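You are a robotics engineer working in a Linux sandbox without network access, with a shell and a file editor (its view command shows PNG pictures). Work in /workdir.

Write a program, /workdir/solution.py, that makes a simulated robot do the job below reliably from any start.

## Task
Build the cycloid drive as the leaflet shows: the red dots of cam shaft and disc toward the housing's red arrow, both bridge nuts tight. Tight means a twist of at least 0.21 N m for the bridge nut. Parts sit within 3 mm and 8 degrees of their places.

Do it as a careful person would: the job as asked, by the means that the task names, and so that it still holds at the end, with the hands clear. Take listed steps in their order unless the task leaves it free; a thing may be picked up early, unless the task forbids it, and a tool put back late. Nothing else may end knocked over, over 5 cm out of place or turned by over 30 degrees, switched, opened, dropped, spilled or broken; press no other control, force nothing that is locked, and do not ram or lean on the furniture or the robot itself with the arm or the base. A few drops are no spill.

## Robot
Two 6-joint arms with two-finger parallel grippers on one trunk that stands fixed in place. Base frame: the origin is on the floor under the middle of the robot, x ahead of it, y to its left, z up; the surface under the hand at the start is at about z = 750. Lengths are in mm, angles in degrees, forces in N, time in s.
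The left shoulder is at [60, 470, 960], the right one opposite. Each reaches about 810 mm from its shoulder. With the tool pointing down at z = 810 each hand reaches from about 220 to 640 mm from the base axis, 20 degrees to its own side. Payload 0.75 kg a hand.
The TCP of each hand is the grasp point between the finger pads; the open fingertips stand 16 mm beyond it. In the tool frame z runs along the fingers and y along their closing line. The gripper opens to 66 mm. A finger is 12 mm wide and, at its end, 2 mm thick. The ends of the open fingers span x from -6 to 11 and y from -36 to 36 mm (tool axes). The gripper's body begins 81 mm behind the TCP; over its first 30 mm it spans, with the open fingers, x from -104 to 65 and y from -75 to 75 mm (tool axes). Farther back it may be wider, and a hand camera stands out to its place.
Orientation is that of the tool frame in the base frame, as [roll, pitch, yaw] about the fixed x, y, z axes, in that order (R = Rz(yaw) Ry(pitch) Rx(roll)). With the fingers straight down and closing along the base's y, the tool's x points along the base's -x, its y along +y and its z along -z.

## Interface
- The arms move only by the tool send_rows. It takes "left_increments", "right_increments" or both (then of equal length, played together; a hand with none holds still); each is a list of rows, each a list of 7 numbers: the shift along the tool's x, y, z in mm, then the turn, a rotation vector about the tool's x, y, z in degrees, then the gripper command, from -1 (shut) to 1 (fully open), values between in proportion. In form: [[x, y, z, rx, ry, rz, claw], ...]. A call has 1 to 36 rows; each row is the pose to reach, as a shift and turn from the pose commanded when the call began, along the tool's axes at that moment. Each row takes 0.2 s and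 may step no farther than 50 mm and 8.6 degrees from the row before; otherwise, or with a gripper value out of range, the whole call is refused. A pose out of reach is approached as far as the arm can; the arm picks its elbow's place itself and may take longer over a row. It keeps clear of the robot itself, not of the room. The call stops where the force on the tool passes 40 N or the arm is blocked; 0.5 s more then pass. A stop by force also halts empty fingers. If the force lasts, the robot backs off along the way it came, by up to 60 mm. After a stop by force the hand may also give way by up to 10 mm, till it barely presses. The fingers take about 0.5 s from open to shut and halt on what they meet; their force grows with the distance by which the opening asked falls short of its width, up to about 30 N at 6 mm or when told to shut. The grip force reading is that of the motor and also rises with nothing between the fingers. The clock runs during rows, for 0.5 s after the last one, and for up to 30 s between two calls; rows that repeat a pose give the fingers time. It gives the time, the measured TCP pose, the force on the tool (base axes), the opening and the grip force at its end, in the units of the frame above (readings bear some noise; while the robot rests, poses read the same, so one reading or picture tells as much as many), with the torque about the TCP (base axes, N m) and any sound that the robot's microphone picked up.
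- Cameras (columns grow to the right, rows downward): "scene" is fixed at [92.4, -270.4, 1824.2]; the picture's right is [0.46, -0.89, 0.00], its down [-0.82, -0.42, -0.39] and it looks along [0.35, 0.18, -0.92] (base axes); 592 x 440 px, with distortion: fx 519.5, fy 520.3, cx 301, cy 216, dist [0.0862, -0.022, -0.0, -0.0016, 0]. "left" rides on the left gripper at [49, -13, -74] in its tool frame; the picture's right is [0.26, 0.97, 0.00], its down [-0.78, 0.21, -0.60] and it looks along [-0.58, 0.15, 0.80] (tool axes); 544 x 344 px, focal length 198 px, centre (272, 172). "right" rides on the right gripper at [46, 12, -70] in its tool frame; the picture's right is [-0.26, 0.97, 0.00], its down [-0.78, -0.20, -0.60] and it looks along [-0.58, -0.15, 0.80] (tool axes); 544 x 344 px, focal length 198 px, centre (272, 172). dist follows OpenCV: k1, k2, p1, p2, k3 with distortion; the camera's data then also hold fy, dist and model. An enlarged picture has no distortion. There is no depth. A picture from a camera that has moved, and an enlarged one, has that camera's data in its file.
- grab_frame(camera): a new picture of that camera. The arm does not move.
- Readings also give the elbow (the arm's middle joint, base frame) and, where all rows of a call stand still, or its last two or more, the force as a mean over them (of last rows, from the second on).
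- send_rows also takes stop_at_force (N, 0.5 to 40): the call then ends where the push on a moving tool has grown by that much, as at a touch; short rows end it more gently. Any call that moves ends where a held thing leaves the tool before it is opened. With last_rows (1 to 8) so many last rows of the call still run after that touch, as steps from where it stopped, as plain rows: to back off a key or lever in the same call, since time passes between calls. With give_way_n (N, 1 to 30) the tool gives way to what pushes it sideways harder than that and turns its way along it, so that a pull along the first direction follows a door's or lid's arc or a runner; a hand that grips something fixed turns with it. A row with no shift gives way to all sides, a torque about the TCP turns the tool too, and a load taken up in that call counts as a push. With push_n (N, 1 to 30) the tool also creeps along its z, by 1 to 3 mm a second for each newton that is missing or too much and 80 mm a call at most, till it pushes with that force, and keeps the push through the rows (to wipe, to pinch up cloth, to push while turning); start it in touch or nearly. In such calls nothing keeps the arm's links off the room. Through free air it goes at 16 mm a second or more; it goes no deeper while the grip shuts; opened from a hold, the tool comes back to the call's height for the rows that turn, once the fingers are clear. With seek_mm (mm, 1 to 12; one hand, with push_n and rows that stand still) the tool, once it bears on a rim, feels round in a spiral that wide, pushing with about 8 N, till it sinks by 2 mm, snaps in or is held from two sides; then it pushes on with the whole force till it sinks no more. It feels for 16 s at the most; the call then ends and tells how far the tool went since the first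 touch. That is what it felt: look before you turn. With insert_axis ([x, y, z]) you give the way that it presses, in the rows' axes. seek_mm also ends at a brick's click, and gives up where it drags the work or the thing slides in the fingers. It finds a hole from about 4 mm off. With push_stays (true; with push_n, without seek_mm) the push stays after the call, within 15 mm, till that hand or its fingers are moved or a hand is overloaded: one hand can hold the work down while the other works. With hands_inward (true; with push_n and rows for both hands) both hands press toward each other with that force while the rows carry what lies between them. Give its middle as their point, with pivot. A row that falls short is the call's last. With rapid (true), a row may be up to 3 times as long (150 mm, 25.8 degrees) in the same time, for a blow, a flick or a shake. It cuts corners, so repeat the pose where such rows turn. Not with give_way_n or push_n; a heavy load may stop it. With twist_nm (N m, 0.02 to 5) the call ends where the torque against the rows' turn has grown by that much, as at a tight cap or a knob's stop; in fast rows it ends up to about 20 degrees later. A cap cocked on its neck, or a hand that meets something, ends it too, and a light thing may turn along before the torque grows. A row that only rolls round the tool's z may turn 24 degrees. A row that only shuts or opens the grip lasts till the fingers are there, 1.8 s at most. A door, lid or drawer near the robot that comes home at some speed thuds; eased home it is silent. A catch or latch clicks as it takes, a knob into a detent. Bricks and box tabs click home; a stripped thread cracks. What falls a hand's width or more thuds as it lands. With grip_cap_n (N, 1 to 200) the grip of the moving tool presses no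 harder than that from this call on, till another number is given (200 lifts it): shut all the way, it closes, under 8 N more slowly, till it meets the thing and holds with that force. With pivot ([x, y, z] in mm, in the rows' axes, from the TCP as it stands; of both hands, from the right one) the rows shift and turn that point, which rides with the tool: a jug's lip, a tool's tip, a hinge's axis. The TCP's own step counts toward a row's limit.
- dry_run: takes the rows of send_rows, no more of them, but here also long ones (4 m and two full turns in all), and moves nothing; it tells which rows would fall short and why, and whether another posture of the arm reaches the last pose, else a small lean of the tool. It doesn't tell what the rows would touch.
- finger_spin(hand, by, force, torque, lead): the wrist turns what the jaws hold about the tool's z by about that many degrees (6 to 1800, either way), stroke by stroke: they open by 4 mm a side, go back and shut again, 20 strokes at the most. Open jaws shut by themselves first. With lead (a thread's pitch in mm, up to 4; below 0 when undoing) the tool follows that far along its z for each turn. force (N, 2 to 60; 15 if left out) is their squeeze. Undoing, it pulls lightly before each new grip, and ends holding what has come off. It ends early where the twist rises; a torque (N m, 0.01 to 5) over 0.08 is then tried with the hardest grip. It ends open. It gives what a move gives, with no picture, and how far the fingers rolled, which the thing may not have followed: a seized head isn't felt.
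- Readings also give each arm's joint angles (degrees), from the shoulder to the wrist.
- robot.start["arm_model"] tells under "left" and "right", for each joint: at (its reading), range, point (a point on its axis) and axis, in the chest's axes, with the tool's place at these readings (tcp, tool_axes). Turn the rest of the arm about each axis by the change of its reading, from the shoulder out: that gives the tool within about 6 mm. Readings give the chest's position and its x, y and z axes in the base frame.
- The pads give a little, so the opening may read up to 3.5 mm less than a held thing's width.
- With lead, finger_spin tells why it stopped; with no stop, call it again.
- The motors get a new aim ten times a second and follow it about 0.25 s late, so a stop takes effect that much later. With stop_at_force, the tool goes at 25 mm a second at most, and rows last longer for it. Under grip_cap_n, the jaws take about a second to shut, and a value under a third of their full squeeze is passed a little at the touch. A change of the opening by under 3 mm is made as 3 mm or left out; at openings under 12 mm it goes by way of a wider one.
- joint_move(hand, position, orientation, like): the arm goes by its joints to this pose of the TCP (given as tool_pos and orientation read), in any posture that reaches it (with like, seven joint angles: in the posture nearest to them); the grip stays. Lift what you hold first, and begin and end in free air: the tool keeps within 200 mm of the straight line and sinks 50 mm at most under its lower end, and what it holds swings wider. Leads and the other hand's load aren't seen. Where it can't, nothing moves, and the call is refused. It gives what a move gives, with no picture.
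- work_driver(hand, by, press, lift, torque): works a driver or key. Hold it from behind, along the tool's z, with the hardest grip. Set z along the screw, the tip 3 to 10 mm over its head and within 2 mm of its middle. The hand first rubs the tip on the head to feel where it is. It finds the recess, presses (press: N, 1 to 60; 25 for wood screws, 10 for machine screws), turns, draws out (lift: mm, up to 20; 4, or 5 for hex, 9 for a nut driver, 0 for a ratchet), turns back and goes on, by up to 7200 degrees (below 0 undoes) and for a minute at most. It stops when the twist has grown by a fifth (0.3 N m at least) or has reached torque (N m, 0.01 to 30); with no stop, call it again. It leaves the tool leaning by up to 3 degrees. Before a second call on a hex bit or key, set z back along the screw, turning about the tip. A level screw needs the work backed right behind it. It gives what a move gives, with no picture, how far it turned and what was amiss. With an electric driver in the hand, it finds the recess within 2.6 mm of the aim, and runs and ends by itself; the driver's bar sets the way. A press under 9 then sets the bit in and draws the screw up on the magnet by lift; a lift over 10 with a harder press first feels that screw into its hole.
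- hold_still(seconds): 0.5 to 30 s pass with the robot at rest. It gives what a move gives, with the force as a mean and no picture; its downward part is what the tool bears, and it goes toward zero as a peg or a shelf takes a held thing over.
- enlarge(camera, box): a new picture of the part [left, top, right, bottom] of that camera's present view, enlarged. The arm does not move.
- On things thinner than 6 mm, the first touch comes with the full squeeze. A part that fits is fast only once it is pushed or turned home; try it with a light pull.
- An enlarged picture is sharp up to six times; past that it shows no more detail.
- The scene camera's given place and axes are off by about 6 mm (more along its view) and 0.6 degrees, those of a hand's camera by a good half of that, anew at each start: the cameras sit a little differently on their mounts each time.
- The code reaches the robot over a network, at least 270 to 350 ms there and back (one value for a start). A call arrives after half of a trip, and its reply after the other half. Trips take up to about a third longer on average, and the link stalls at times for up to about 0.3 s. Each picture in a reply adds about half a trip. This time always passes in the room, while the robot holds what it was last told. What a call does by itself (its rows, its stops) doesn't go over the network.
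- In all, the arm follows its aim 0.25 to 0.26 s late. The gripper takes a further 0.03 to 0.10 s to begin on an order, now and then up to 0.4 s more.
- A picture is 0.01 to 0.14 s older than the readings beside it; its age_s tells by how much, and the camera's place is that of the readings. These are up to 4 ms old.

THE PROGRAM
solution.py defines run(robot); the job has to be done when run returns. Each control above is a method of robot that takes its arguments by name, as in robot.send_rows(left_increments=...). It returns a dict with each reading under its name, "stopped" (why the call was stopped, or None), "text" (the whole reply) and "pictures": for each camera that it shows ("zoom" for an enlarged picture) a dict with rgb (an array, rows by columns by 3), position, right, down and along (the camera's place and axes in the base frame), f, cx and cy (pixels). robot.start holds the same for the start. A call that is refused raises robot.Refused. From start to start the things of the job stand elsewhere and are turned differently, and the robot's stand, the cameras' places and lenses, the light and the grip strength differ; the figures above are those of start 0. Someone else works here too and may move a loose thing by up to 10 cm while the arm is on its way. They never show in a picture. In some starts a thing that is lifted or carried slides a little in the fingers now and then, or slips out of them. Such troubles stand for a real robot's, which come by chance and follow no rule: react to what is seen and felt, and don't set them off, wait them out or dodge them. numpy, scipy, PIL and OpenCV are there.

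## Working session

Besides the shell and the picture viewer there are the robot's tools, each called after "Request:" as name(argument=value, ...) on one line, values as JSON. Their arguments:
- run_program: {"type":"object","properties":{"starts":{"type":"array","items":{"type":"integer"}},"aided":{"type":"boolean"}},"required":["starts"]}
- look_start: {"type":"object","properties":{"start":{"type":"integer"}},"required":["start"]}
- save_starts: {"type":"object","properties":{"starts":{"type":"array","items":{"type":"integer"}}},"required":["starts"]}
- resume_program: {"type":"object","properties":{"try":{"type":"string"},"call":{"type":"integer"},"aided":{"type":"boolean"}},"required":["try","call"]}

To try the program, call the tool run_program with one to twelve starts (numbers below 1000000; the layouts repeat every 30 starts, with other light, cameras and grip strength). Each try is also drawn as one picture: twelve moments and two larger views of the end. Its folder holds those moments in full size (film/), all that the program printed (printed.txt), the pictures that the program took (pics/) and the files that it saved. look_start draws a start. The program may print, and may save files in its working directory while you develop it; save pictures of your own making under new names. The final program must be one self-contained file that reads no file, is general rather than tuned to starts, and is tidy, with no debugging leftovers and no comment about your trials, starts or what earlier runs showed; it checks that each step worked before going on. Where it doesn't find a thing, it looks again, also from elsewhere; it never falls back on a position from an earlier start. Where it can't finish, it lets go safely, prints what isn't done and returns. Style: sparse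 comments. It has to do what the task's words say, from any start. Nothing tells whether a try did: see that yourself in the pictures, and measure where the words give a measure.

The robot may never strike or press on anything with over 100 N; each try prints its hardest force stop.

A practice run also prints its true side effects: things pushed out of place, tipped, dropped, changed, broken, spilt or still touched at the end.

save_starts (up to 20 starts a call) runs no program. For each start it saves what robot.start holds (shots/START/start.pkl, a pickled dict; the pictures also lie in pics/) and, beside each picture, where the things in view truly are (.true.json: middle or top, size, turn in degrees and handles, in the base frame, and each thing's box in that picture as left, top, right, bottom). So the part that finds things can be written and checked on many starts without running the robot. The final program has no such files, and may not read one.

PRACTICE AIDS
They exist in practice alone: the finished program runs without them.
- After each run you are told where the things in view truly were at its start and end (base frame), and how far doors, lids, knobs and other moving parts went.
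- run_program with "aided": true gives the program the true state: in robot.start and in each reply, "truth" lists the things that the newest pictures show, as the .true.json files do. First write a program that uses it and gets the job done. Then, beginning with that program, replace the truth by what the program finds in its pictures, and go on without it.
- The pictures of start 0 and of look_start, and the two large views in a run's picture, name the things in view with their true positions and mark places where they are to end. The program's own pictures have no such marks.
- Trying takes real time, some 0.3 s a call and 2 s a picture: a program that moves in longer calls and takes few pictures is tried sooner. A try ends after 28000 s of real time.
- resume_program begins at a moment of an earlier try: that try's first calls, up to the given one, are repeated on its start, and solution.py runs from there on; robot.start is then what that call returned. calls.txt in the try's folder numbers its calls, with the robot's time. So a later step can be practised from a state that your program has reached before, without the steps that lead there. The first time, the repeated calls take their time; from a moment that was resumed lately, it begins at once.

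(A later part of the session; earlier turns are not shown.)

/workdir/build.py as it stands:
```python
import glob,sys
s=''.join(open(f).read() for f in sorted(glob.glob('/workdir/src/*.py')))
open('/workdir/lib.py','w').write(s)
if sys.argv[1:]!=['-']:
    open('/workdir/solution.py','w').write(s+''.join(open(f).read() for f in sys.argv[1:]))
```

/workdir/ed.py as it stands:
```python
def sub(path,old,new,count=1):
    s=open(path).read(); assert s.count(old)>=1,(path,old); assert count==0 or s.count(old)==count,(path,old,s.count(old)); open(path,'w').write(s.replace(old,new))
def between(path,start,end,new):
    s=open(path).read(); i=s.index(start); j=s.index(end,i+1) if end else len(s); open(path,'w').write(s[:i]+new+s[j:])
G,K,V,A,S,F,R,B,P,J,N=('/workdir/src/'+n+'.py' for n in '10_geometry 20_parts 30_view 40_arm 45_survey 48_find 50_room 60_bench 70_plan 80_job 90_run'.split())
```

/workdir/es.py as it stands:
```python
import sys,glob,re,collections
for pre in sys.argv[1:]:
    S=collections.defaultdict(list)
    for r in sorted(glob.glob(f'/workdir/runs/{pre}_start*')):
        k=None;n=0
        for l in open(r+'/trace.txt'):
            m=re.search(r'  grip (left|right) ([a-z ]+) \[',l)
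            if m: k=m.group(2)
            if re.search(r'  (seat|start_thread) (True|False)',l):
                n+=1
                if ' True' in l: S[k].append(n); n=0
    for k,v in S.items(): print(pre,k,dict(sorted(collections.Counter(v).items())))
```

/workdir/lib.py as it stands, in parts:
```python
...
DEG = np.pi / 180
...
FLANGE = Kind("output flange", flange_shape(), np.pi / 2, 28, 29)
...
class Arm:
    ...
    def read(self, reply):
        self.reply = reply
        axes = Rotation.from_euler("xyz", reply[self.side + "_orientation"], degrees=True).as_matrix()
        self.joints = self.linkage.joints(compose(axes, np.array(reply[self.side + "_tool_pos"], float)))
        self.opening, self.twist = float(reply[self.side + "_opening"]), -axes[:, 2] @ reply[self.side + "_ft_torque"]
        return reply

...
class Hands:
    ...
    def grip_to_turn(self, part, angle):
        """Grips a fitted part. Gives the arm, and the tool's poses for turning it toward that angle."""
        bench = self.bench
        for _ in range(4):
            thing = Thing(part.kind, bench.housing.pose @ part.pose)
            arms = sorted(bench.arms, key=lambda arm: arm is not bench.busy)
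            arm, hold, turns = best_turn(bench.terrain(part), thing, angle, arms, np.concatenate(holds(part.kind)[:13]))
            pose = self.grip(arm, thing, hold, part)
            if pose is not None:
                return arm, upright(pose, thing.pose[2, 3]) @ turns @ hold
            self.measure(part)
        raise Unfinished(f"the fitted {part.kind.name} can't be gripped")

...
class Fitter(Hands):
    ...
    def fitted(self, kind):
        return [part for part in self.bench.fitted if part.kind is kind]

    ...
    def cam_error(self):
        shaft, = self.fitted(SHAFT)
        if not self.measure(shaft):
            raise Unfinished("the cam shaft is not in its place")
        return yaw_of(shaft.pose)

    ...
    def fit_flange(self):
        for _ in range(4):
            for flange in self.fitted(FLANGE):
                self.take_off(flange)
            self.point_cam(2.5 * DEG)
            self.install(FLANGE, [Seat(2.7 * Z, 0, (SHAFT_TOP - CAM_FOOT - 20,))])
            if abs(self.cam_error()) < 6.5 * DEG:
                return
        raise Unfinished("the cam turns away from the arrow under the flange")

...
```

```bash
cd /workdir && grep -l "take_off" runs/*/trace.txt | head; cat > /tmp/e.py <<'EOF'
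exec(open('/workdir/ed.py').read())
sub(J,"""        for _ in range(4):
            for flange in self.fitted(FLANGE):""","""        for attempt in range(4):
            for flange in self.fitted(FLANGE):""")
sub(J,"if abs(self.cam_error()) < 6.5 * DEG:","if abs(self.cam_error()) < (5.5 + attempt / 2) * DEG:")
EOF
python3 /tmp/e.py; python3 build.py trace.py; rm -rf src_bak6; cp -r src src_bak6
```

```text
(no output)
```

Request:
run_program(starts=[90,92,93,94,95,96,97,100,102,103,104,105])

```text
start 90: the program ran to its end; ended at 2269 s after 1143 calls; force stops 0; side effects: none; picture: runs/047_start90/film.png
truly, at the start (base frame, mm): drive housing middle [417.0, -135.0, 786.0], turned 105.0 degrees; ring pin middle [338.0, 223.0, 771.0], turned 4.0 degrees; ring pin middle [370.0, 236.0, 771.0], turned 165.0 degrees; ring pin middle [317.0, 99.0, 756.0], turned 90.0 degrees; ring pin middle [390.0, 181.0, 771.0], turned 94.0 degrees; ring pin middle [551.0, 241.0, 771.0], turned -51.0 degrees; ring pin middle [364.0, 193.0, 771.0], turned 157.0 degrees; ring pin middle [533.0, 150.0, 771.0], turned -48.0 degrees; ring pin middle [486.0, 133.0, 771.0], turned -25.0 degrees; ring pin middle [485.0, 287.0, 756.0], turned -41.0 degrees; cam shaft middle [582.0, 12.0, 778.0], turned -148.0 degrees; bronze bush middle [321.0, 23.0, 764.0], turned 68.0 degrees; lobed disc middle [440.0, -310.0, 767.0], turned 47.0 degrees; output flange middle [426.0, -539.0, 779.0], turned 78.0 degrees; bridge plate middle [524.0, -441.0, 770.0], turned -95.0 degrees; bridge nut middle [432.0, 121.0, 765.0], turned 123.0 degrees
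truly, at the end (base frame, mm): drive housing middle [415.0, -136.0, 786.0], turned 106.0 degrees; ring pin middle [440.0, -99.0, 781.0], turned 153.0 degrees; ring pin middle [434.0, -176.0, 781.0], turned 151.0 degrees; ring pin middle [458.0, -124.0, 781.0], turned 128.0 degrees; ring pin middle [403.0, -179.0, 781.0], turned 64.0 degrees; ring pin middle [410.0, -91.0, 781.0], turned -82.0 degrees; ring pin middle [378.0, -162.0, 781.0], turned 127.0 degrees; ring pin middle [370.0, -133.0, 781.0], turned -77.0 degrees; ring pin middle [382.0, -104.0, 781.0], turned -13.0 degrees; ring pin middle [455.0, -155.0, 781.0], turned -34.0 degrees; cam shaft middle [417.0, -135.0, 796.0], turned 106.0 degrees; bronze bush middle [417.0, -135.0, 786.0], turned 33.0 degrees; lobed disc middle [417.0, -135.0, 786.0], turned 105.0 degrees; output flange middle [415.0, -136.0, 799.0], turned 105.0 degrees; bridge plate middle [414.0, -136.0, 807.0], turned 106.0 degrees; bridge nut middle [433.0, -201.0, 820.0], turned -142.0 degrees
The drive is built and both nuts are tight.

start 92: the program ran to its end; ended at 2239 s after 1127 calls; force stops 0; side effects: none; picture: runs/047_start92/film.png
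truly, at the start (base frame, mm): drive housing middle [388.0, -171.0, 786.0], turned 52.0 degrees; ring pin middle [339.0, 229.0, 771.0], turned -16.0 degrees; ring pin middle [269.0, 173.0, 756.0], turned -151.0 degrees; ring pin middle [323.0, 127.0, 771.0], turned -90.0 degrees; ring pin middle [390.0, 274.0, 763.0], turned 89.0 degrees; ring pin middle [452.0, 183.0, 771.0], turned -122.0 degrees; ring pin middle [402.0, 174.0, 771.0], turned 102.0 degrees; ring pin middle [283.0, 232.0, 771.0], turned -135.0 degrees; ring pin middle [488.0, 191.0, 771.0], turned -1.0 degrees; ring pin middle [386.0, 132.0, 771.0], turned 70.0 degrees; cam shaft middle [502.0, 301.0, 759.0], turned -3.0 degrees; bronze bush middle [526.0, 14.0, 764.0], turned -154.0 degrees; lobed disc middle [312.0, -361.0, 768.0], turned 60.0 degrees; output flange middle [362.0, -512.0, 779.0], turned 28.0 degrees; bridge plate middle [472.0, -423.0, 770.0], turned -89.0 degrees; bridge nut middle [459.0, 241.0, 765.0], turned 82.0 degrees
truly, at the end (base frame, mm): drive housing middle [387.0, -172.0, 786.0], turned 52.0 degrees; ring pin middle [366.0, -212.0, 781.0], turned -68.0 degrees; ring pin middle [432.0, -171.0, 781.0], turned -101.0 degrees; ring pin middle [396.0, -217.0, 781.0], turned -115.0 degrees; ring pin middle [345.0, -189.0, 781.0], turned 37.0 degrees; ring pin middle [394.0, -128.0, 781.0], turned -174.0 degrees; ring pin middle [422.0, -200.0, 781.0], turned 50.0 degrees; ring pin middle [344.0, -158.0, 781.0], turned -172.0 degrees; ring pin middle [364.0, -134.0, 781.0], turned -24.0 degrees; ring pin middle [421.0, -142.0, 781.0], turned 62.0 degrees; lobed disc middle [389.0, -174.0, 786.0], turned 52.0 degrees; output flange middle [387.0, -172.0, 799.0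], turned 52.0 degrees; bridge plate middle [387.0, -173.0, 807.0], turned -128.0 degrees; bridge nut middle [345.0, -226.0, 820.0], turned 148.0 degrees; bridge nut middle [429.0, -119.0, 820.0], turned -138.0 degrees; kitting board middle [403.0, -424.0, 757.0], turned -89.0 degrees
The drive is built and both nuts are tight.

start 93: the program ran to its end; ended at 2188 s after 1123 calls; force stops 0; side effects: none; picture: runs/047_start93/film.png
truly, at the start (base frame, mm): drive housing middle [467.0, -8.0, 786.0], turned -79.0 degrees; ring pin middle [485.0, 230.0, 771.0], turned -41.0 degrees; ring pin middle [315.0, 337.0, 756.0], turned -97.0 degrees; ring pin middle [373.0, 378.0, 756.0], turned -3.0 degrees; ring pin middle [383.0, 221.0, 771.0], turned 119.0 degrees; ring pin middle [404.0, 352.0, 771.0], turned 176.0 degrees; ring pin middle [466.0, 316.0, 771.0], turned -7.0 degrees; ring pin middle [486.0, 347.0, 771.0], turned 169.0 degrees; ring pin middle [340.0, 204.0, 771.0], turned -98.0 degrees; ring pin middle [530.0, 202.0, 771.0], turned 63.0 degrees; cam shaft middle [335.0, 125.0, 786.0], turned -153.0 degrees; bronze bush middle [576.0, 366.0, 764.0], turned -94.0 degrees; lobed disc middle [402.0, -207.0, 766.0], turned 160.0 degrees; output flange middle [421.0, -442.0, 779.0], turned -59.0 degrees; bridge plate middle [536.0, -341.0, 770.0], turned -90.0 degrees; bridge nut middle [542.0, 277.0, 765.0], turned 83.0 degrees
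truly, at the end (base frame, mm): drive housing middle [466.0, -9.0, 786.0], turned -80.0 degrees; ring pin middle [436.0, -44.0, 781.0], turned -61.0 degrees; ring pin middle [466.0, -54.0, 781.0], turned 145.0 degrees; ring pin middle [495.0, -44.0, 781.0], turned 37.0 degrees; ring pin middle [510.0, -17.0, 781.0], turned 84.0 degrees; ring pin middle [427.0, 14.0, 781.0], turned 139.0 degrees; ring pin middle [421.0, -17.0, 781.0], turned -42.0 degrees; ring pin middle [482.0, 33.0, 781.0], turned 136.0 degrees; ring pin middle [450.0, 33.0, 781.0], turned -134.0 degrees; ring pin middle [505.0, 13.0, 781.0], turned 46.0 degrees; cam shaft middle [463.0, -10.0, 796.0], turned -79.0 degrees; bronze bush middle [463.0, -10.0, 786.0], turned -148.0 degrees; lobed disc middle [463.0, -11.0, 786.0], turned -80.0 degrees; output flange middle [466.0, -9.0, 799.0], turned 10.0 degrees; bridge plate middle [466.0, -9.0, 807.0], turned -80.0 degrees; bridge nut middle [477.0, -76.0, 820.0], turned 145.0 degrees
The drive is built and both nuts are tight.

start 94: the program ran to its end; ended at 1877 s after 975 calls; force stops 0; side effects: none; picture: runs/047_start94/film.png
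truly, at the start (base frame, mm): drive housing middle [380.0, 0.0, 786.0], turned -7.0 degrees; ring pin middle [462.0, 283.0, 771.0], turned -141.0 degrees; ring pin middle [425.0, 185.0, 771.0], turned -103.0 degrees; ring pin middle [494.0, 251.0, 771.0], turned 171.0 degrees; ring pin middle [335.0, 212.0, 771.0], turned 171.0 degrees; ring pin middle [425.0, 239.0, 771.0], turned -81.0 degrees; ring pin middle [423.0, 368.0, 763.0], turned 114.0 degrees; ring pin middle [342.0, 304.0, 771.0], turned -105.0 degrees; ring pin middle [551.0, 354.0, 771.0], turned -37.0 degrees; ring pin middle [501.0, 219.0, 771.0], turned -144.0 degrees; cam shaft middle [426.0, 124.0, 786.0], turned 25.0 degrees; bronze bush middle [571.0, 108.0, 764.0], turned -8.0 degrees; lobed disc middle [319.0, -276.0, 766.0], turned -178.0 degrees; output flange middle [406.0, -425.0, 779.0], turned -136.0 degrees; bridge plate middle [517.0, -351.0, 770.0], turned -94.0 degrees; bridge nut middle [394.0, 293.0, 765.0], turned -167.0 degrees
truly, at the end (base frame, mm): drive housing middle [378.0, -4.0, 786.0], turned -12.0 degrees; ring pin middle [420.0, 9.0, 781.0], turned -169.0 degrees; ring pin middle [419.0, -22.0, 781.0], turned -70.0 degrees; ring pin middle [342.0, -32.0, 781.0], turned 130.0 degrees; ring pin middle [333.0, -3.0, 781.0], turned -109.0 degrees; ring pin middle [344.0, 26.0, 781.0], turned 72.0 degrees; ring pin middle [368.0, -48.0, 781.0], turned -77.0 degrees; ring pin middle [399.0, -44.0, 781.0], turned 176.0 degrees; cam shaft middle [377.0, -7.0, 796.0], turned -11.0 degrees; bridge plate middle [378.0, -4.0, 807.0], turned 168.0 degrees; bridge nut middle [311.0, 10.0, 820.0], turned -85.0 degrees; bridge nut middle [444.0, -19.0, 820.0], turned -115.0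 degrees; grey plug middle [328.0, -670.0, 765.0], turned -90.0 degrees; kitting board middle [447.0, -347.0, 757.0], turned -94.0 degrees; grey plug middle [328.0, -718.0, 765.0], turned -90.0 degrees; grey lead middle [426.0, -694.0, 761.0]
The drive is built and both nuts are tight.

start 95: the program ran to its end; ended at 1848 s after 1018 calls; force stops 0; side effects: none; picture: runs/047_start95/film.png
truly, at the start (base frame, mm): drive housing middle [384.0, 6.0, 786.0], turned -153.0 degrees; ring pin middle [536.0, 424.0, 763.0], turned 162.0 degrees; ring pin middle [499.0, 350.0, 771.0], turned -174.0 degrees; ring pin middle [545.0, 311.0, 771.0], turned 127.0 degrees; ring pin middle [332.0, 327.0, 771.0], turned -140.0 degrees; ring pin middle [372.0, 379.0, 771.0], turned -43.0 degrees; ring pin middle [343.0, 382.0, 771.0], turned 3.0 degrees; ring pin middle [462.0, 424.0, 763.0], turned 101.0 degrees; ring pin middle [310.0, 263.0, 756.0], turned -93.0 degrees; ring pin middle [552.0, 351.0, 771.0], turned -76.0 degrees; cam shaft middle [513.0, 181.0, 786.0], turned -165.0 degrees; bronze bush middle [439.0, 219.0, 768.0], turned -90.0 degrees; lobed disc middle [331.0, -206.0, 768.0], turned 106.0 degrees; output flange middle [392.0, -329.0, 779.0], turned 2.0 degrees; bridge plate middle [522.0, -255.0, 770.0], turned -84.0 degrees; bridge nut middle [417.0, 419.0, 759.0], turned -65.0 degrees
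truly, at the end (base frame, mm): drive housing middle [382.0, 9.0, 786.0], turned -153.0 degrees; ring pin middle [418.0, 36.0, 781.0], turned 150.0 degrees; ring pin middle [339.0, -5.0, 781.0], turned 76.0 degrees; ring pin middle [358.0, -29.0, 781.0], turned 124.0 degrees; ring pin middle [362.0, 49.0, 781.0], turned -173.0 degrees; ring pin middle [341.0, 26.0, 781.0], turned -77.0 degrees; ring pin middle [427.0, 6.0, 781.0], turned -14.0 degrees; ring pin middle [392.0, 52.0, 781.0], turned 68.0 degrees; ring pin middle [415.0, -22.0, 781.0], turned 128.0 degrees; ring pin middle [388.0, -36.0, 781.0], turned -108.0 degrees; cam shaft middle [381.0, 11.0, 796.0], turned -150.0 degrees; lobed disc middle [382.0, 11.0, 786.0], turned -153.0 degrees; output flange middle [382.0, 8.0, 799.0], turned 27.0 degrees; bridge plate middle [382.0, 8.0, 807.0], turned -153.0 degrees; bridge nut middle [443.0, 39.0, 820.0], turned 2.0 degrees; bridge nut middle [322.0, -22.0, 820.0], turned -166.0 degrees
The drive is built and both nuts are tight.

start 96: the program ran to its end; ended at 1340 s after 690 calls; force stops 0; side effects: none; picture: runs/047_start96/film.png
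truly, at the start (base frame, mm): drive housing middle [476.0, -89.0, 786.0], turned -101.0 degrees; ring pin middle [601.0, 300.0, 771.0], turned -31.0 degrees; ring pin middle [506.0, 320.0, 763.0], turned -14.0 degrees; ring pin middle [414.0, 151.0, 771.0], turned -132.0 degrees; ring pin middle [478.0, 139.0, 771.0], turned -21.0 degrees; ring pin middle [386.0, 177.0, 771.0], turned -99.0 degrees; ring pin middle [407.0, 209.0, 771.0], turned 176.0 degrees; ring pin middle [602.0, 237.0, 771.0], turned 102.0 degrees; ring pin middle [376.0, 323.0, 763.0], turned -173.0 degrees; ring pin middle [566.0, 290.0, 771.0], turned -128.0 degrees; cam shaft middle [606.0, 111.0, 786.0], turned -171.0 degrees; bronze bush middle [421.0, 58.0, 764.0], turned 117.0 degrees; lobed disc middle [385.0, -296.0, 767.0], turned -177.0 degrees; output flange middle [439.0, -404.0, 779.0], turned 157.0 degrees; bridge plate middle [580.0, -403.0, 770.0], turned -89.0 degrees; bridge nut middle [386.0, 277.0, 765.0], turned 153.0 degrees
truly, at the end (base frame, mm): drive housing middle [476.0, -89.0, 786.0], turned -101.0 degrees; ring pin middle [432.0, -81.0, 781.0], turned -52.0 degrees; ring pin middle [448.0, -55.0, 781.0], turned -55.0 degrees; ring pin middle [477.0, -44.0, 781.0], turned -158.0 degrees; ring pin middle [521.0, -82.0, 781.0], turned -76.0 degrees; ring pin middle [460.0, -132.0, 781.0], turned -94.0 degrees; ring pin middle [515.0, -112.0, 781.0], turned 117.0 degrees; ring pin middle [506.0, -55.0, 781.0], turned 72.0 degrees; ring pin middle [491.0, -132.0, 781.0], turned 116.0 degrees; ring pin middle [437.0, -111.0, 781.0], turned -169.0 degrees; cam shaft middle [474.0, -89.0, 796.0], turned -98.0 degrees; bronze bush middle [473.0, -89.0, 786.0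], turned 178.0 degrees; lobed disc middle [473.0, -89.0, 786.0], turned -101.0 degrees; output flange middle [477.0, -89.0, 799.0], turned 169.0 degrees; bridge plate middle [538.0, -208.0, 764.0], turned 180.0 degrees; bridge nut middle [386.0, 277.0, 765.0], turned 153.0 degrees
Not done: the bridge, the nuts; no grip suits the bridge plate.

start 97: the program ran to its end; ended at 2536 s after 1311 calls; force stops 0; side effects: none; picture: runs/047_start97/film.png
truly, at the start (base frame, mm): drive housing middle [355.0, -151.0, 786.0], turned 173.0 degrees; ring pin middle [394.0, 274.0, 763.0], turned -124.0 degrees; ring pin middle [407.0, 169.0, 771.0], turned -31.0 degrees; ring pin middle [287.0, 156.0, 771.0], turned 126.0 degrees; ring pin middle [360.0, 136.0, 771.0], turned -159.0 degrees; ring pin middle [301.0, 194.0, 771.0], turned 25.0 degrees; ring pin middle [374.0, 103.0, 771.0], turned 17.0 degrees; ring pin middle [337.0, 254.0, 763.0], turned -36.0 degrees; ring pin middle [473.0, 209.0, 771.0], turned 28.0 degrees; ring pin middle [301.0, 229.0, 771.0], turned 145.0 degrees; cam shaft middle [389.0, 31.0, 786.0], turned -26.0 degrees; bronze bush middle [460.0, 14.0, 768.0], turned 81.0 degrees; lobed disc middle [275.0, -383.0, 768.0], turned 94.0 degrees; output flange middle [331.0, -495.0, 779.0], turned 48.0 degrees; bridge plate middle [463.0, -448.0, 770.0], turned -83.0 degrees; bridge nut middle [448.0, 153.0, 765.0], turned 19.0 degrees
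truly, at the end (base frame, mm): drive housing middle [355.0, -152.0, 786.0], turned 175.0 degrees; ring pin middle [312.0, -140.0, 781.0], turned -175.0 degrees; ring pin middle [400.0, -148.0, 781.0], turned -141.0 degrees; ring pin middle [387.0, -120.0, 781.0], turned 121.0 degrees; ring pin middle [329.0, -115.0, 781.0], turned -180.0 degrees; ring pin middle [366.0, -196.0, 781.0], turned -12.0 degrees; ring pin middle [392.0, -178.0, 781.0], turned -3.0 degrees; ring pin middle [336.0, -193.0, 781.0], turned -86.0 degrees; ring pin middle [359.0, -107.0, 781.0], turned -9.0 degrees; ring pin middle [314.0, -171.0, 781.0], turned -12.0 degrees; cam shaft middle [355.0, -149.0, 796.0], turned 180.0 degrees; bronze bush middle [355.0, -149.0, 786.0], turned 28.0 degrees; lobed disc middle [355.0, -149.0, 786.0], turned 175.0 degrees; output flange middle [355.0, -151.0, 799.0], turned 86.0 degrees; bridge plate middle [354.0, -151.0, 807.0], turned 175.0 degrees; bridge nut middle [287.0, -145.0, 820.0], turned 103.0 degrees
The drive is built and both nuts are tight.

start 100: the program ran to its end; ended at 1902 s after 989 calls; force stops 0; side effects: none; picture: runs/047_start100/film.png
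truly, at the start (base frame, mm): drive housing middle [345.0, -104.0, 786.0], turned -154.0 degrees; ring pin middle [259.0, 135.0, 771.0], turned 177.0 degrees; ring pin middle [374.0, 188.0, 771.0], turned -154.0 degrees; ring pin middle [212.0, 257.0, 756.0], turned -87.0 degrees; ring pin middle [243.0, 174.0, 771.0], turned -5.0 degrees; ring pin middle [295.0, 249.0, 771.0], turned 89.0 degrees; ring pin middle [419.0, 309.0, 771.0], turned -11.0 degrees; ring pin middle [290.0, 306.0, 771.0], turned -61.0 degrees; ring pin middle [214.0, 135.0, 756.0], turned -87.0 degrees; ring pin middle [429.0, 265.0, 771.0], turned 18.0 degrees; cam shaft middle [323.0, 123.0, 786.0], turned -51.0 degrees; bronze bush middle [447.0, 114.0, 768.0], turned -125.0 degrees; lobed disc middle [251.0, -278.0, 768.0], turned 169.0 degrees; output flange middle [289.0, -431.0, 779.0], turned -165.0 degrees; bridge plate middle [431.0, -355.0, 770.0], turned -91.0 degrees; bridge nut middle [373.0, 294.0, 765.0], turned -19.0 degrees
truly, at the end (base frame, mm): drive housing middle [344.0, -108.0, 786.0], turned -153.0 degrees; ring pin middle [303.0, -91.0, 781.0], turned -156.0 degrees; ring pin middle [377.0, -139.0, 781.0], turned -172.0 degrees; ring pin middle [324.0, -68.0, 781.0], turned 71.0 degrees; ring pin middle [350.0, -153.0, 781.0], turned -179.0 degrees; ring pin middle [301.0, -121.0, 781.0], turned 74.0 degrees; ring pin middle [389.0, -111.0, 781.0], turned 51.0 degrees; ring pin middle [355.0, -65.0, 781.0], turned -30.0 degrees; cam shaft middle [343.0, -106.0, 796.0], turned -149.0 degrees; bronze bush middle [342.0, -106.0, 786.0], turned -145.0 degrees; lobed disc middle [342.0, -105.0, 786.0], turned -153.0 degrees; output flange middle [344.0, -108.0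, 799.0], turned -153.0 degrees; bridge plate middle [344.0, -109.0, 807.0], turned -153.0 degrees; bridge nut middle [284.0, -139.0, 820.0], turned 57.0 degrees; bridge nut middle [405.0, -77.0, 820.0], turned -11.0 degrees; table scale tare button middle [444.0, 570.0, 769.0], slid to -0.0 (shut 0.0, open 2.0)
truly, parts that move: table scale tare button slides from 0 (shut) to 2 (open) mm: -0 at the start, -0 to -0 on the way, -0 at the end
The drive is built and both nuts are tight.

start 102: the program ran to its end; ended at 2437 s after 1222 calls; force stops 0; side effects: none; picture: runs/047_start102/film.png
truly, at the start (base frame, mm): drive housing middle [366.0, -131.0, 786.0], turned 32.0 degrees; ring pin middle [285.0, 146.0, 771.0], turned 135.0 degrees; ring pin middle [320.0, 151.0, 771.0], turned -123.0 degrees; ring pin middle [287.0, 259.0, 771.0], turned -137.0 degrees; ring pin middle [474.0, 289.0, 771.0], turned -12.0 degrees; ring pin middle [324.0, 323.0, 756.0], turned -180.0 degrees; ring pin middle [378.0, 201.0, 771.0], turned 26.0 degrees; ring pin middle [478.0, 161.0, 771.0], turned 70.0 degrees; ring pin middle [403.0, 232.0, 771.0], turned 100.0 degrees; ring pin middle [307.0, 198.0, 771.0], turned 157.0 degrees; cam shaft middle [291.0, 58.0, 778.0], turned -140.0 degrees; bronze bush middle [474.0, 77.0, 768.0], turned -50.0 degrees; lobed disc middle [343.0, -333.0, 768.0], turned 113.0 degrees; output flange middle [375.0, -497.0, 779.0], turned -44.0 degrees; bridge plate middle [484.0, -408.0, 770.0], turned -89.0 degrees; bridge nut middle [416.0, 319.0, 759.0], turned -91.0 degrees
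truly, at the end (base frame, mm): drive housing middle [367.0, -130.0, 786.0], turned 32.0 degrees; ring pin middle [409.0, -113.0, 781.0], turned 107.0 degrees; ring pin middle [361.0, -175.0, 781.0], turned 16.0 degrees; ring pin middle [391.0, -168.0, 781.0], turned -180.0 degrees; ring pin middle [331.0, -103.0, 781.0], turned -41.0 degrees; ring pin middle [334.0, -161.0, 781.0], turned 96.0 degrees; ring pin middle [410.0, -144.0, 781.0], turned -14.0 degrees; ring pin middle [357.0, -86.0, 781.0], turned 48.0 degrees; ring pin middle [322.0, -132.0, 781.0], turned 57.0 degrees; ring pin middle [388.0, -90.0, 781.0], turned -22.0 degrees; cam shaft middle [368.0, -133.0, 796.0], turned 31.0 degrees; lobed disc middle [368.0, -133.0, 786.0], turned 32.0 degrees; output flange middle [367.0, -131.0, 799.0], turned 33.0 degrees; bridge plate middle [367.0, -131.0, 807.0], turned -148.0 degrees; bridge nut middle [424.0, -94.0, 820.0], turned -35.0 degrees; bridge nut middle [310.0, -167.0, 820.0], turned 129.0 degrees
The drive is built and both nuts are tight.

start 103: the program ran to its end; ended at 2152 s after 1080 calls; force stops 0; side effects: none; picture: runs/047_start103/film.png
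truly, at the start (base frame, mm): drive housing middle [359.0, -134.0, 786.0], turned -72.0 degrees; ring pin middle [294.0, 92.0, 771.0], turned 126.0 degrees; ring pin middle [239.0, 114.0, 771.0], turned -84.0 degrees; ring pin middle [261.0, 274.0, 763.0], turned 143.0 degrees; ring pin middle [360.0, 209.0, 771.0], turned 115.0 degrees; ring pin middle [332.0, 210.0, 771.0], turned -45.0 degrees; ring pin middle [358.0, 250.0, 771.0], turned 141.0 degrees; ring pin middle [428.0, 268.0, 763.0], turned 20.0 degrees; ring pin middle [418.0, 85.0, 771.0], turned -29.0 degrees; ring pin middle [236.0, 239.0, 771.0], turned -58.0 degrees; cam shaft middle [500.0, 132.0, 759.0], turned 130.0 degrees; bronze bush middle [465.0, 208.0, 768.0], turned 145.0 degrees; lobed disc middle [327.0, -307.0, 766.0], turned 166.0 degrees; output flange middle [282.0, -531.0, 779.0], turned -124.0 degrees; bridge plate middle [420.0, -440.0, 770.0], turned -90.0 degrees; bridge nut middle [362.0, 131.0, 765.0], turned -35.0 degrees
truly, at the end (base frame, mm): drive housing middle [356.0, -137.0, 786.0], turned -72.0 degrees; ring pin middle [332.0, -175.0, 781.0], turned 114.0 degrees; ring pin middle [313.0, -150.0, 781.0], turned -112.0 degrees; ring pin middle [389.0, -167.0, 781.0], turned 85.0 degrees; ring pin middle [401.0, -138.0, 781.0], turned 58.0 degrees; ring pin middle [335.0, -97.0, 781.0], turned -73.0 degrees; ring pin middle [362.0, -181.0, 781.0], turned 129.0 degrees; ring pin middle [366.0, -93.0, 781.0], turned 7.0 degrees; ring pin middle [315.0, -120.0, 781.0], turned -73.0 degrees; cam shaft middle [353.0, -138.0, 796.0], turned -71.0 degrees; bronze bush middle [353.0, -138.0, 786.0], turned 104.0 degrees; lobed disc middle [353.0, -137.0, 786.0],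 turned -73.0 degrees; output flange middle [356.0, -137.0, 799.0], turned -71.0 degrees; bridge plate middle [356.0, -137.0, 807.0], turned -73.0 degrees; bridge nut middle [335.0, -72.0, 820.0], turned 78.0 degrees; bridge nut middle [377.0, -202.0, 820.0], turned -93.0 degrees
The drive is built and both nuts are tight.

start 104: the program ran to its end; ended at 1241 s after 649 calls; force stops 0; side effects: none; picture: runs/047_start104/film.png
truly, at the start (base frame, mm): drive housing middle [417.0, -82.0, 786.0], turned -27.0 degrees; ring pin middle [258.0, 139.0, 756.0], turned -89.0 degrees; ring pin middle [378.0, 140.0, 771.0], turned -21.0 degrees; ring pin middle [499.0, 219.0, 771.0], turned -164.0 degrees; ring pin middle [267.0, 262.0, 756.0], turned 90.0 degrees; ring pin middle [343.0, 171.0, 771.0], turned 54.0 degrees; ring pin middle [408.0, 260.0, 771.0], turned -139.0 degrees; ring pin middle [381.0, 325.0, 763.0], turned -113.0 degrees; ring pin middle [288.0, 319.0, 763.0], turned -157.0 degrees; ring pin middle [439.0, 145.0, 771.0], turned 76.0 degrees; cam shaft middle [440.0, 56.0, 778.0], turned 78.0 degrees; bronze bush middle [499.0, 127.0, 768.0], turned -92.0 degrees; lobed disc middle [372.0, -308.0, 768.0], turned 149.0 degrees; output flange middle [363.0, -413.0, 779.0], turned -92.0 degrees; bridge plate middle [463.0, -431.0, 770.0], turned -96.0 degrees; bridge nut middle [271.0, 210.0, 759.0], turned 46.0 degrees
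truly, at the end (base frame, mm): drive housing middle [417.0, -82.0, 786.0], turned -27.0 degrees; ring pin middle [427.0, -125.0, 781.0], turned 173.0 degrees; ring pin middle [450.0, -51.0, 781.0], turned -33.0 degrees; ring pin middle [375.0, -99.0, 781.0], turned 170.0 degrees; ring pin middle [453.0, -109.0, 781.0], turned -19.0 degrees; ring pin middle [462.0, -79.0, 781.0], turned 178.0 degrees; ring pin middle [423.0, -37.0, 781.0], turned -151.0 degrees; ring pin middle [392.0, -44.0, 781.0], turned -154.0 degrees; ring pin middle [397.0, -122.0, 781.0], turned 11.0 degrees; ring pin middle [374.0, -69.0, 781.0], turned 79.0 degrees; cam shaft middle [416.0, -84.0, 796.0], turned -26.0 degrees; bronze bush middle [416.0, -84.0, 786.0], turned -135.0 degrees; lobed disc middle [416.0, -84.0, 786.0], turned -27.0 degrees; output flange middle [417.0, -81.0, 799.0], turned -27.0 degrees; bridge plate middle [463.0, -431.0, 763.0], turned -171.0 degrees; bridge nut middle [271.0, 210.0, 759.0], turned 46.0 degrees
Not done: the bridge, the nuts; the housing was lost from sight.

start 105: the program ran to its end; ended at 2042 s after 1088 calls; force stops 0; side effects: none; picture: runs/047_start105/film.png
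truly, at the start (base frame, mm): drive housing middle [394.0, -103.0, 786.0], turned -140.0 degrees; ring pin middle [436.0, 325.0, 763.0], turned 112.0 degrees; ring pin middle [319.0, 194.0, 771.0], turned -130.0 degrees; ring pin middle [390.0, 175.0, 771.0], turned 57.0 degrees; ring pin middle [317.0, 338.0, 756.0], turned 0.0 degrees; ring pin middle [355.0, 211.0, 771.0], turned -37.0 degrees; ring pin middle [434.0, 256.0, 771.0], turned -90.0 degrees; ring pin middle [399.0, 243.0, 771.0], turned 100.0 degrees; ring pin middle [344.0, 277.0, 771.0], turned -137.0 degrees; ring pin middle [461.0, 279.0, 771.0], turned 177.0 degrees; cam shaft middle [439.0, 55.0, 778.0], turned -83.0 degrees; bronze bush middle [369.0, 59.0, 764.0], turned 30.0 degrees; lobed disc middle [376.0, -330.0, 768.0], turned -27.0 degrees; output flange middle [365.0, -499.0, 779.0], turned -55.0 degrees; bridge plate middle [483.0, -404.0, 770.0], turned -97.0 degrees; bridge nut middle [470.0, 227.0, 765.0], turned -93.0 degrees
truly, at the end (base frame, mm): drive housing middle [394.0, -103.0, 786.0], turned -140.0 degrees; ring pin middle [433.0, -125.0, 781.0], turned -59.0 degrees; ring pin middle [395.0, -58.0, 781.0], turned -151.0 degrees; ring pin middle [350.0, -94.0, 781.0], turned 21.0 degrees; ring pin middle [439.0, -95.0, 781.0], turned -79.0 degrees; ring pin middle [424.0, -68.0, 781.0], turned 168.0 degrees; ring pin middle [379.0, -145.0, 781.0], turned -141.0 degrees; ring pin middle [355.0, -125.0, 781.0], turned -114.0 degrees; ring pin middle [366.0, -68.0, 781.0], turned -168.0 degrees; ring pin middle [410.0, -145.0, 781.0], turned 128.0 degrees; cam shaft middle [393.0, -100.0, 796.0], turned -143.0 degrees; bronze bush middle [392.0, -101.0, 786.0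], turned 28.0 degrees; lobed disc middle [393.0, -101.0, 786.0], turned -141.0 degrees; output flange middle [394.0, -103.0, 799.0], turned 40.0 degrees; bridge plate middle [394.0, -103.0, 807.0], turned -140.0 degrees; bridge nut middle [342.0, -146.0, 820.0], turned -11.0 degrees
The drive is built and both nuts are tight.
```

```bash
cd /workdir; python3 es.py 047; for s in 96 104; do echo == $s; awk '/STATE flange/{f=1} f' runs/047_start$s/trace.txt | grep -v "jog\|STATE\|descend\|line_up" | cut -c1-190 | head -70; done
```

```text
047 ring pin {1: 97, 2: 8, 3: 1, 4: 1, 5: 1}
047 cam shaft {1: 12}
047 bush {1: 12}
047 lobed disc {1: 12}
047 output flange {1: 13}
047 bridge plate {1: 6, 2: 1, 3: 2, 10: 1}
047 bridge nut {1: 15, 2: 1, 4: 2, 5: 1, 9: 1}
== 96
  1198 #617   study bridge plate k120 n1 sc 0.93 [ 575.38 -404.4   770.43] lean 1.5 d [-0.48  0.37  0.44  0.09 -1.45  0.  ]
  1198 #617   any_grip 1.3 right width 45.2 at [-0.  0.  4.] hand tilt 0
  1203 #620   see grip bridge plate k121 sc 0.92 sh 0.78 d [ 0.09 -0.6   0.51  0.45  0.    0.23]
  1211 #624   grip right bridge plate [ 575. -404.  770.] lean 0 tilt 0 [-0.73 -0.1  -0.97  0.44  0.11 -0.03] F[-7. -1.  3.] op45.5
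  1211 #624   best_stop right 0.8 seat [473. -91. 802.] 0
  1211 #624   best_stop right 0.8 seat [473. -91. 802.] 0
  1215 #625 STOPPED send_rows stopped in row 13 (right hand): the held thing left the tool; the commanded pose is now the measured one
  1215 #625 ASTRAY right 16 from [  8.  57.  62.  -0.  60. -82.] aim [ 43.  61.  36.  -1.  81. -35.] is [ 32.  57.  44.  -0.  77. -51.] rep [ 31.7  46.1   0.   55.4  -0.5  76.9 -51.1] ["righ
  1218 #627   insert raised Stopped('stopped in row 13 (right hand): the held thing left the tool; the commanded pose is now the measured one')
  1246 #647   sweep 10 views
  1246 #647   collect cpu 95 ['bridge plate'] [(568, -265, 761, 4, 0.93)]
  1246 #647   collect cpu 95 ['bridge plate'] [(568, -265, 761, 4, 0.93)]
  1246 #647   search_near bridge plate [ 527.57 -187.87  877.08]
  1261 #653   study bridge plate k122 n2 sc 0.89 [ 567.68 -264.43  761.55] lean 4.7 d [ 0.16  0.4   0.2  -0.31  0.08 -0.14]
  1261 #653   any_grip 1.8 right width 45.2 at [0. 0. 4.] hand tilt 5
  1266 #656   see grip bridge plate k124 sc 0.90 sh 0.78 d [-0.15 -0.3   0.6   0.1   0.48 -0.  ]
  1274 #660   grip right bridge plate [ 568. -264.  762.] lean 5 tilt 0 [-0.47  0.32  0.1   0.29  0.06 -0.12] F[-9. -5.  3.] op45.5
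  1274 #660   best_stop right 1.1 seat [473. -91. 802.] 0
  1274 #660   best_stop right 1.1 seat [473. -91. 802.] 0
  1279 #661 STOPPED send_rows stopped in row 20 (right hand): the held thing left the tool; the commanded pose is now the measured one
  1279 #661 ASTRAY right 32 from [ 24.  65.  47.  -5.  68. -51.] aim [ 43.  59.  40.   0.  78. 144.] is [33. 59. 41. -2. 79. 44.] rep [33.2 48.1  0.  52.2 -2.4 79.1 43.6] ["right joints allo
  1282 #663   insert raised Stopped('stopped in row 20 (right hand): the held thing left the tool; the commanded pose is now the measured one')
  1311 #681   sweep 9 views
  1311 #681   collect cpu 98 ['bridge plate'] [(534, -211, 761, 15, 0.66)]
  1311 #681   collect cpu 98 ['bridge plate'] [(534, -211, 761, 15, 0.66)]
  1311 #681   search_near bridge plate [ 522.41 -176.16  875.74]
  1333 #689   study bridge plate k125 n2 sc 0.90 [ 534.49 -210.02  764.21] lean 24.0 d [ 0.46  2.08  3.46  8.53 -0.4   0.81]
  1333 #689   any_grip inf left width 45.2 at [0. 0. 4.] hand tilt 24
  1333 #689   install raised Unfinished('no grip suits the bridge plate')
== 104
  1112 #579   study bridge plate k119 n2 sc 0.89 [ 458.61 -433.93  770.51] lean 1.6 d [ 0.63 -0.77  0.52 -0.38 -1.55  0.04]
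  1112 #579   any_grip 1.0 right width 45.2 at [0. 0. 4.] hand tilt 0
  1118 #582   see grip bridge plate k121 sc 0.91 sh 0.78 d [ 0.77 -0.12  1.1   0.04  0.01  0.12]
  1126 #587   grip right bridge plate [ 459. -434.  770.] lean 0 tilt 0 [-0.03 -0.39 -0.09 -0.12 -0.24  0.  ] F[-4.  0.  3.] op45.4
  1126 #587   best_stop right 0.6 seat [417. -84. 802.] 0
  1126 #587   best_stop right 0.6 seat [417. -84. 802.] 0
  1132 #589   held bridge plate k122 sc 0.85 sh 0.77 d [ 0.36  0.26 -0.45  0.48  0.37  0.19]
  1132 #589   inspect True [ 4.06  0.28 14.93] [-0.01  0.01 -1.  ]
  1132 #590   see sight_housing housing k123 sc 0.65 sh 0.19 d [-0.55  0.27 -0.09 -0.08 -0.09  0.07]
  1143 #598   see centre_bridge shaft end k124 sc 0.51 sh 1.00 d [ 0.34 -0.19  0.01  0.01 -0.01  0.  ]
  1148 #602   see centre_bridge shaft end k125 sc 0.49 sh 1.00 d [ 0.38 -0.02  0.02 -0.01 -0.02  0.  ]
  1158 #605   wiggle F[-4. -4.  0.] op45.4
  1158 #605   enter True 19.05 [-0.52 -0.6  11.08  1.14 -0.24]
  1159 #607   held bridge plate k126 sc 0.87 sh 0.77 d [-0.33  0.05 -0.27 -0.11 -4.1  -0.09]
  1159 #607   inspect False [ 3.95  0.32 14.67] [ 0.06  0.01 -1.  ]
  1159 #607   level False 4.4
  1162 #608   seat False [-0.61 -0.89 20.36  0.28 -0.1 ]
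  1164 #610   held bridge plate k127 sc 0.82 sh 0.77 d [-0.05  0.01  0.05 -0.18  0.05  0.01]
  1164 #610   inspect True [ 3.89  0.32 14.72] [ 0.06  0.01 -1.  ]
  1164 #611   see sight_housing housing k128 sc 0.63 sh 0.18 d [ 0.81 -0.44 -0.08 -0.02 -0.09 -0.2 ]
  1170 #615   see centre_bridge shaft end k129 sc 0.49 sh 1.00 d [-0.38  0.06  0.02 -0.02 -0.01 -0.  ]
  1180 #618   wiggle F[3. 3. 9.] op45.4
  1180 #618   enter False 19.05 [ 1.28  1.17 18.5   0.28 -0.51]
  1180 #618   seat False [ 1.28  1.17 18.5   0.28 -0.51]
  1182 #620   held bridge plate k130 sc 0.84 sh 0.77 d [ 0.3  -0.02 -0.32 -0.03  2.46  0.14]
  1182 #620   inspect True [ 4.06  0.3  14.4 ] [ 0.02  0.01 -1.  ]
  1182 #621   see sight_housing housing k131 sc 0.65 sh 0.19 d [-0.43  0.24 -0.02 -0.09 -0.15  0.22]
  1188 #625   see centre_bridge shaft end k132 sc 0.48 sh 1.00 d [ 0.4   1.23  0.02 -0.   -0.03  0.  ]
  1198 #628   wiggle F[ 4.  5. 12.] op45.4
  1198 #628   enter False 19.05 [ 1.69  0.85 17.43  0.38 -0.6 ]
  1198 #628   seat False [ 1.69  0.85 17.43  0.38 -0.6 ]
  1200 #630   held bridge plate k133 sc 0.86 sh 0.77 d [ 0.56  0.03 -0.61 -0.48  5.78  0.02]
  1200 #630   inspect False [ 4.32  0.31 13.8 ] [-0.08 -0.   -1.  ]
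  1200 #630   insert False F[ 7.  7. -4.] op45.4
  1200 #630   best_stop right 0.9 seat [417. -84. 802.] 0
  1203 #632   held bridge plate k134 sc 0.84 sh 0.77 d [ 0.06 -0.03  0.14  0.41 -0.06 -0.05]
  1203 #632   inspect True [ 4.39  0.3  13.94] [-0.08  0.01 -1.  ]
  1203 #633   see sight_housing housing k135 sc 0.11 sh 0.08 d [0. 0. 0. 0. 0. 0.]
  1208 #635   see follow_housing housing k136 sc 0.69 sh 0.13 d [-5.49  0.    0.11  0.02  0.   -0.25]
  1208 #635   see follow_housing housing k137 sc 0.69 sh 0.13 d [-5.53  2.98  0.07  0.    0.   -4.2 ]
  1208 #635   see follow_housing housing k138 sc 0.70 sh 0.13 d [-8.38 -2.76  0.08  0.04 -0.    3.74]
  1208 #635   see follow_housing housing k139 sc 0.00 sh 0.00 d [0. 0. 0. 0. 0. 0.]
  1208 #635   see follow_housing housing k140 sc 0.00 sh 0.01 d [0. 0. 0. 0. 0. 0.]
  1208 #635   see follow_housing housing k141 sc 0.16 sh 0.24 d [0. 0. 0. 0. 0. 0.]
  1212 #637   see follow_housing housing k142 sc 0.17 sh 0.06 d [0. 0. 0. 0. 0. 0.]
  1212 #637   see follow_housing housing k143 sc 0.00 sh 0.00 d [0. 0. 0. 0. 0. 0.]
  1212 #637   see follow_housing housing k144 sc 0.19 sh 0.07 d [0. 0. 0. 0. 0. 0.]
  1212 #637   see follow_housing housing k145 sc 0.00 sh 0.01 d [0. 0. 0. 0. 0. 0.]
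  1212 #637   see follow_housing housing k146 sc 0.09 sh 0.08 d [0. 0. 0. 0. 0. 0.]
  1212 #637   see follow_housing housing k147 sc 0.00 sh 0.00 d [0. 0. 0. 0. 0. 0.]
  1215 #639   see follow_housing housing k148 sc 0.08 sh 0.16 d [0. 0. 0. 0. 0. 0.]
  1215 #639   see follow_housing housing k149 sc 0.29 sh 0.25 d [0. 0. 0. 0. 0. 0.]
  1215 #639   see follow_housing housing k150 sc 0.12 sh 0.16 d [0. 0. 0. 0. 0. 0.]
  1215 #639   see follow_housing housing k151 sc 0.20 sh 0.24 d [0. 0. 0. 0. 0. 0.]
  1215 #639   see follow_housing housing k152 sc 0.41 sh 0.32 d [-4.14  2.65 -0.13 -0.16  0.07 -3.15]
  1215 #639   see follow_housing housing k153 sc 0.30 sh 0.24 d [0. 0. 0. 0. 0. 0.]
  1220 #641   see follow_housing housing k154 sc 0.12 sh 0.10 d [0. 0. 0. 0. 0. 0.]
  1220 #641   see follow_housing housing k155 sc 0.89 sh 0.09 d [-0.35 -0.32 -0.28 -0.   -0.01  0.03]
  1220 #641   see follow_housing housing k156 sc 0.13 sh 0.14 d [0. 0. 0. 0. 0. 0.]
  1220 #641   see follow_housing housing k157 sc 0.22 sh 0.15 d [0. 0. 0. 0. 0. 0.]
  1220 #641   see follow_housing housing k158 sc 0.10 sh 0.07 d [0. 0. 0. 0. 0. 0.]
  1220 #641   see follow_housing housing k159 sc 0.35 sh 0.04 d [0. 0. 0. 0. 0. 0.]
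  1220 #641   follow_housing raised Unfinished('the housing was lost from sight')
  1220 #641   insert raised Unfinished('the housing was lost from sight')
  1220 #641   install raised Unfinished('the housing was lost from sight')
  1220 #641   best_stop right 140.1 spot [ 459. -434.  766.] 0
  1238 #648   set_down [ 459.38 -434.06  766.1 ] 0 True
```

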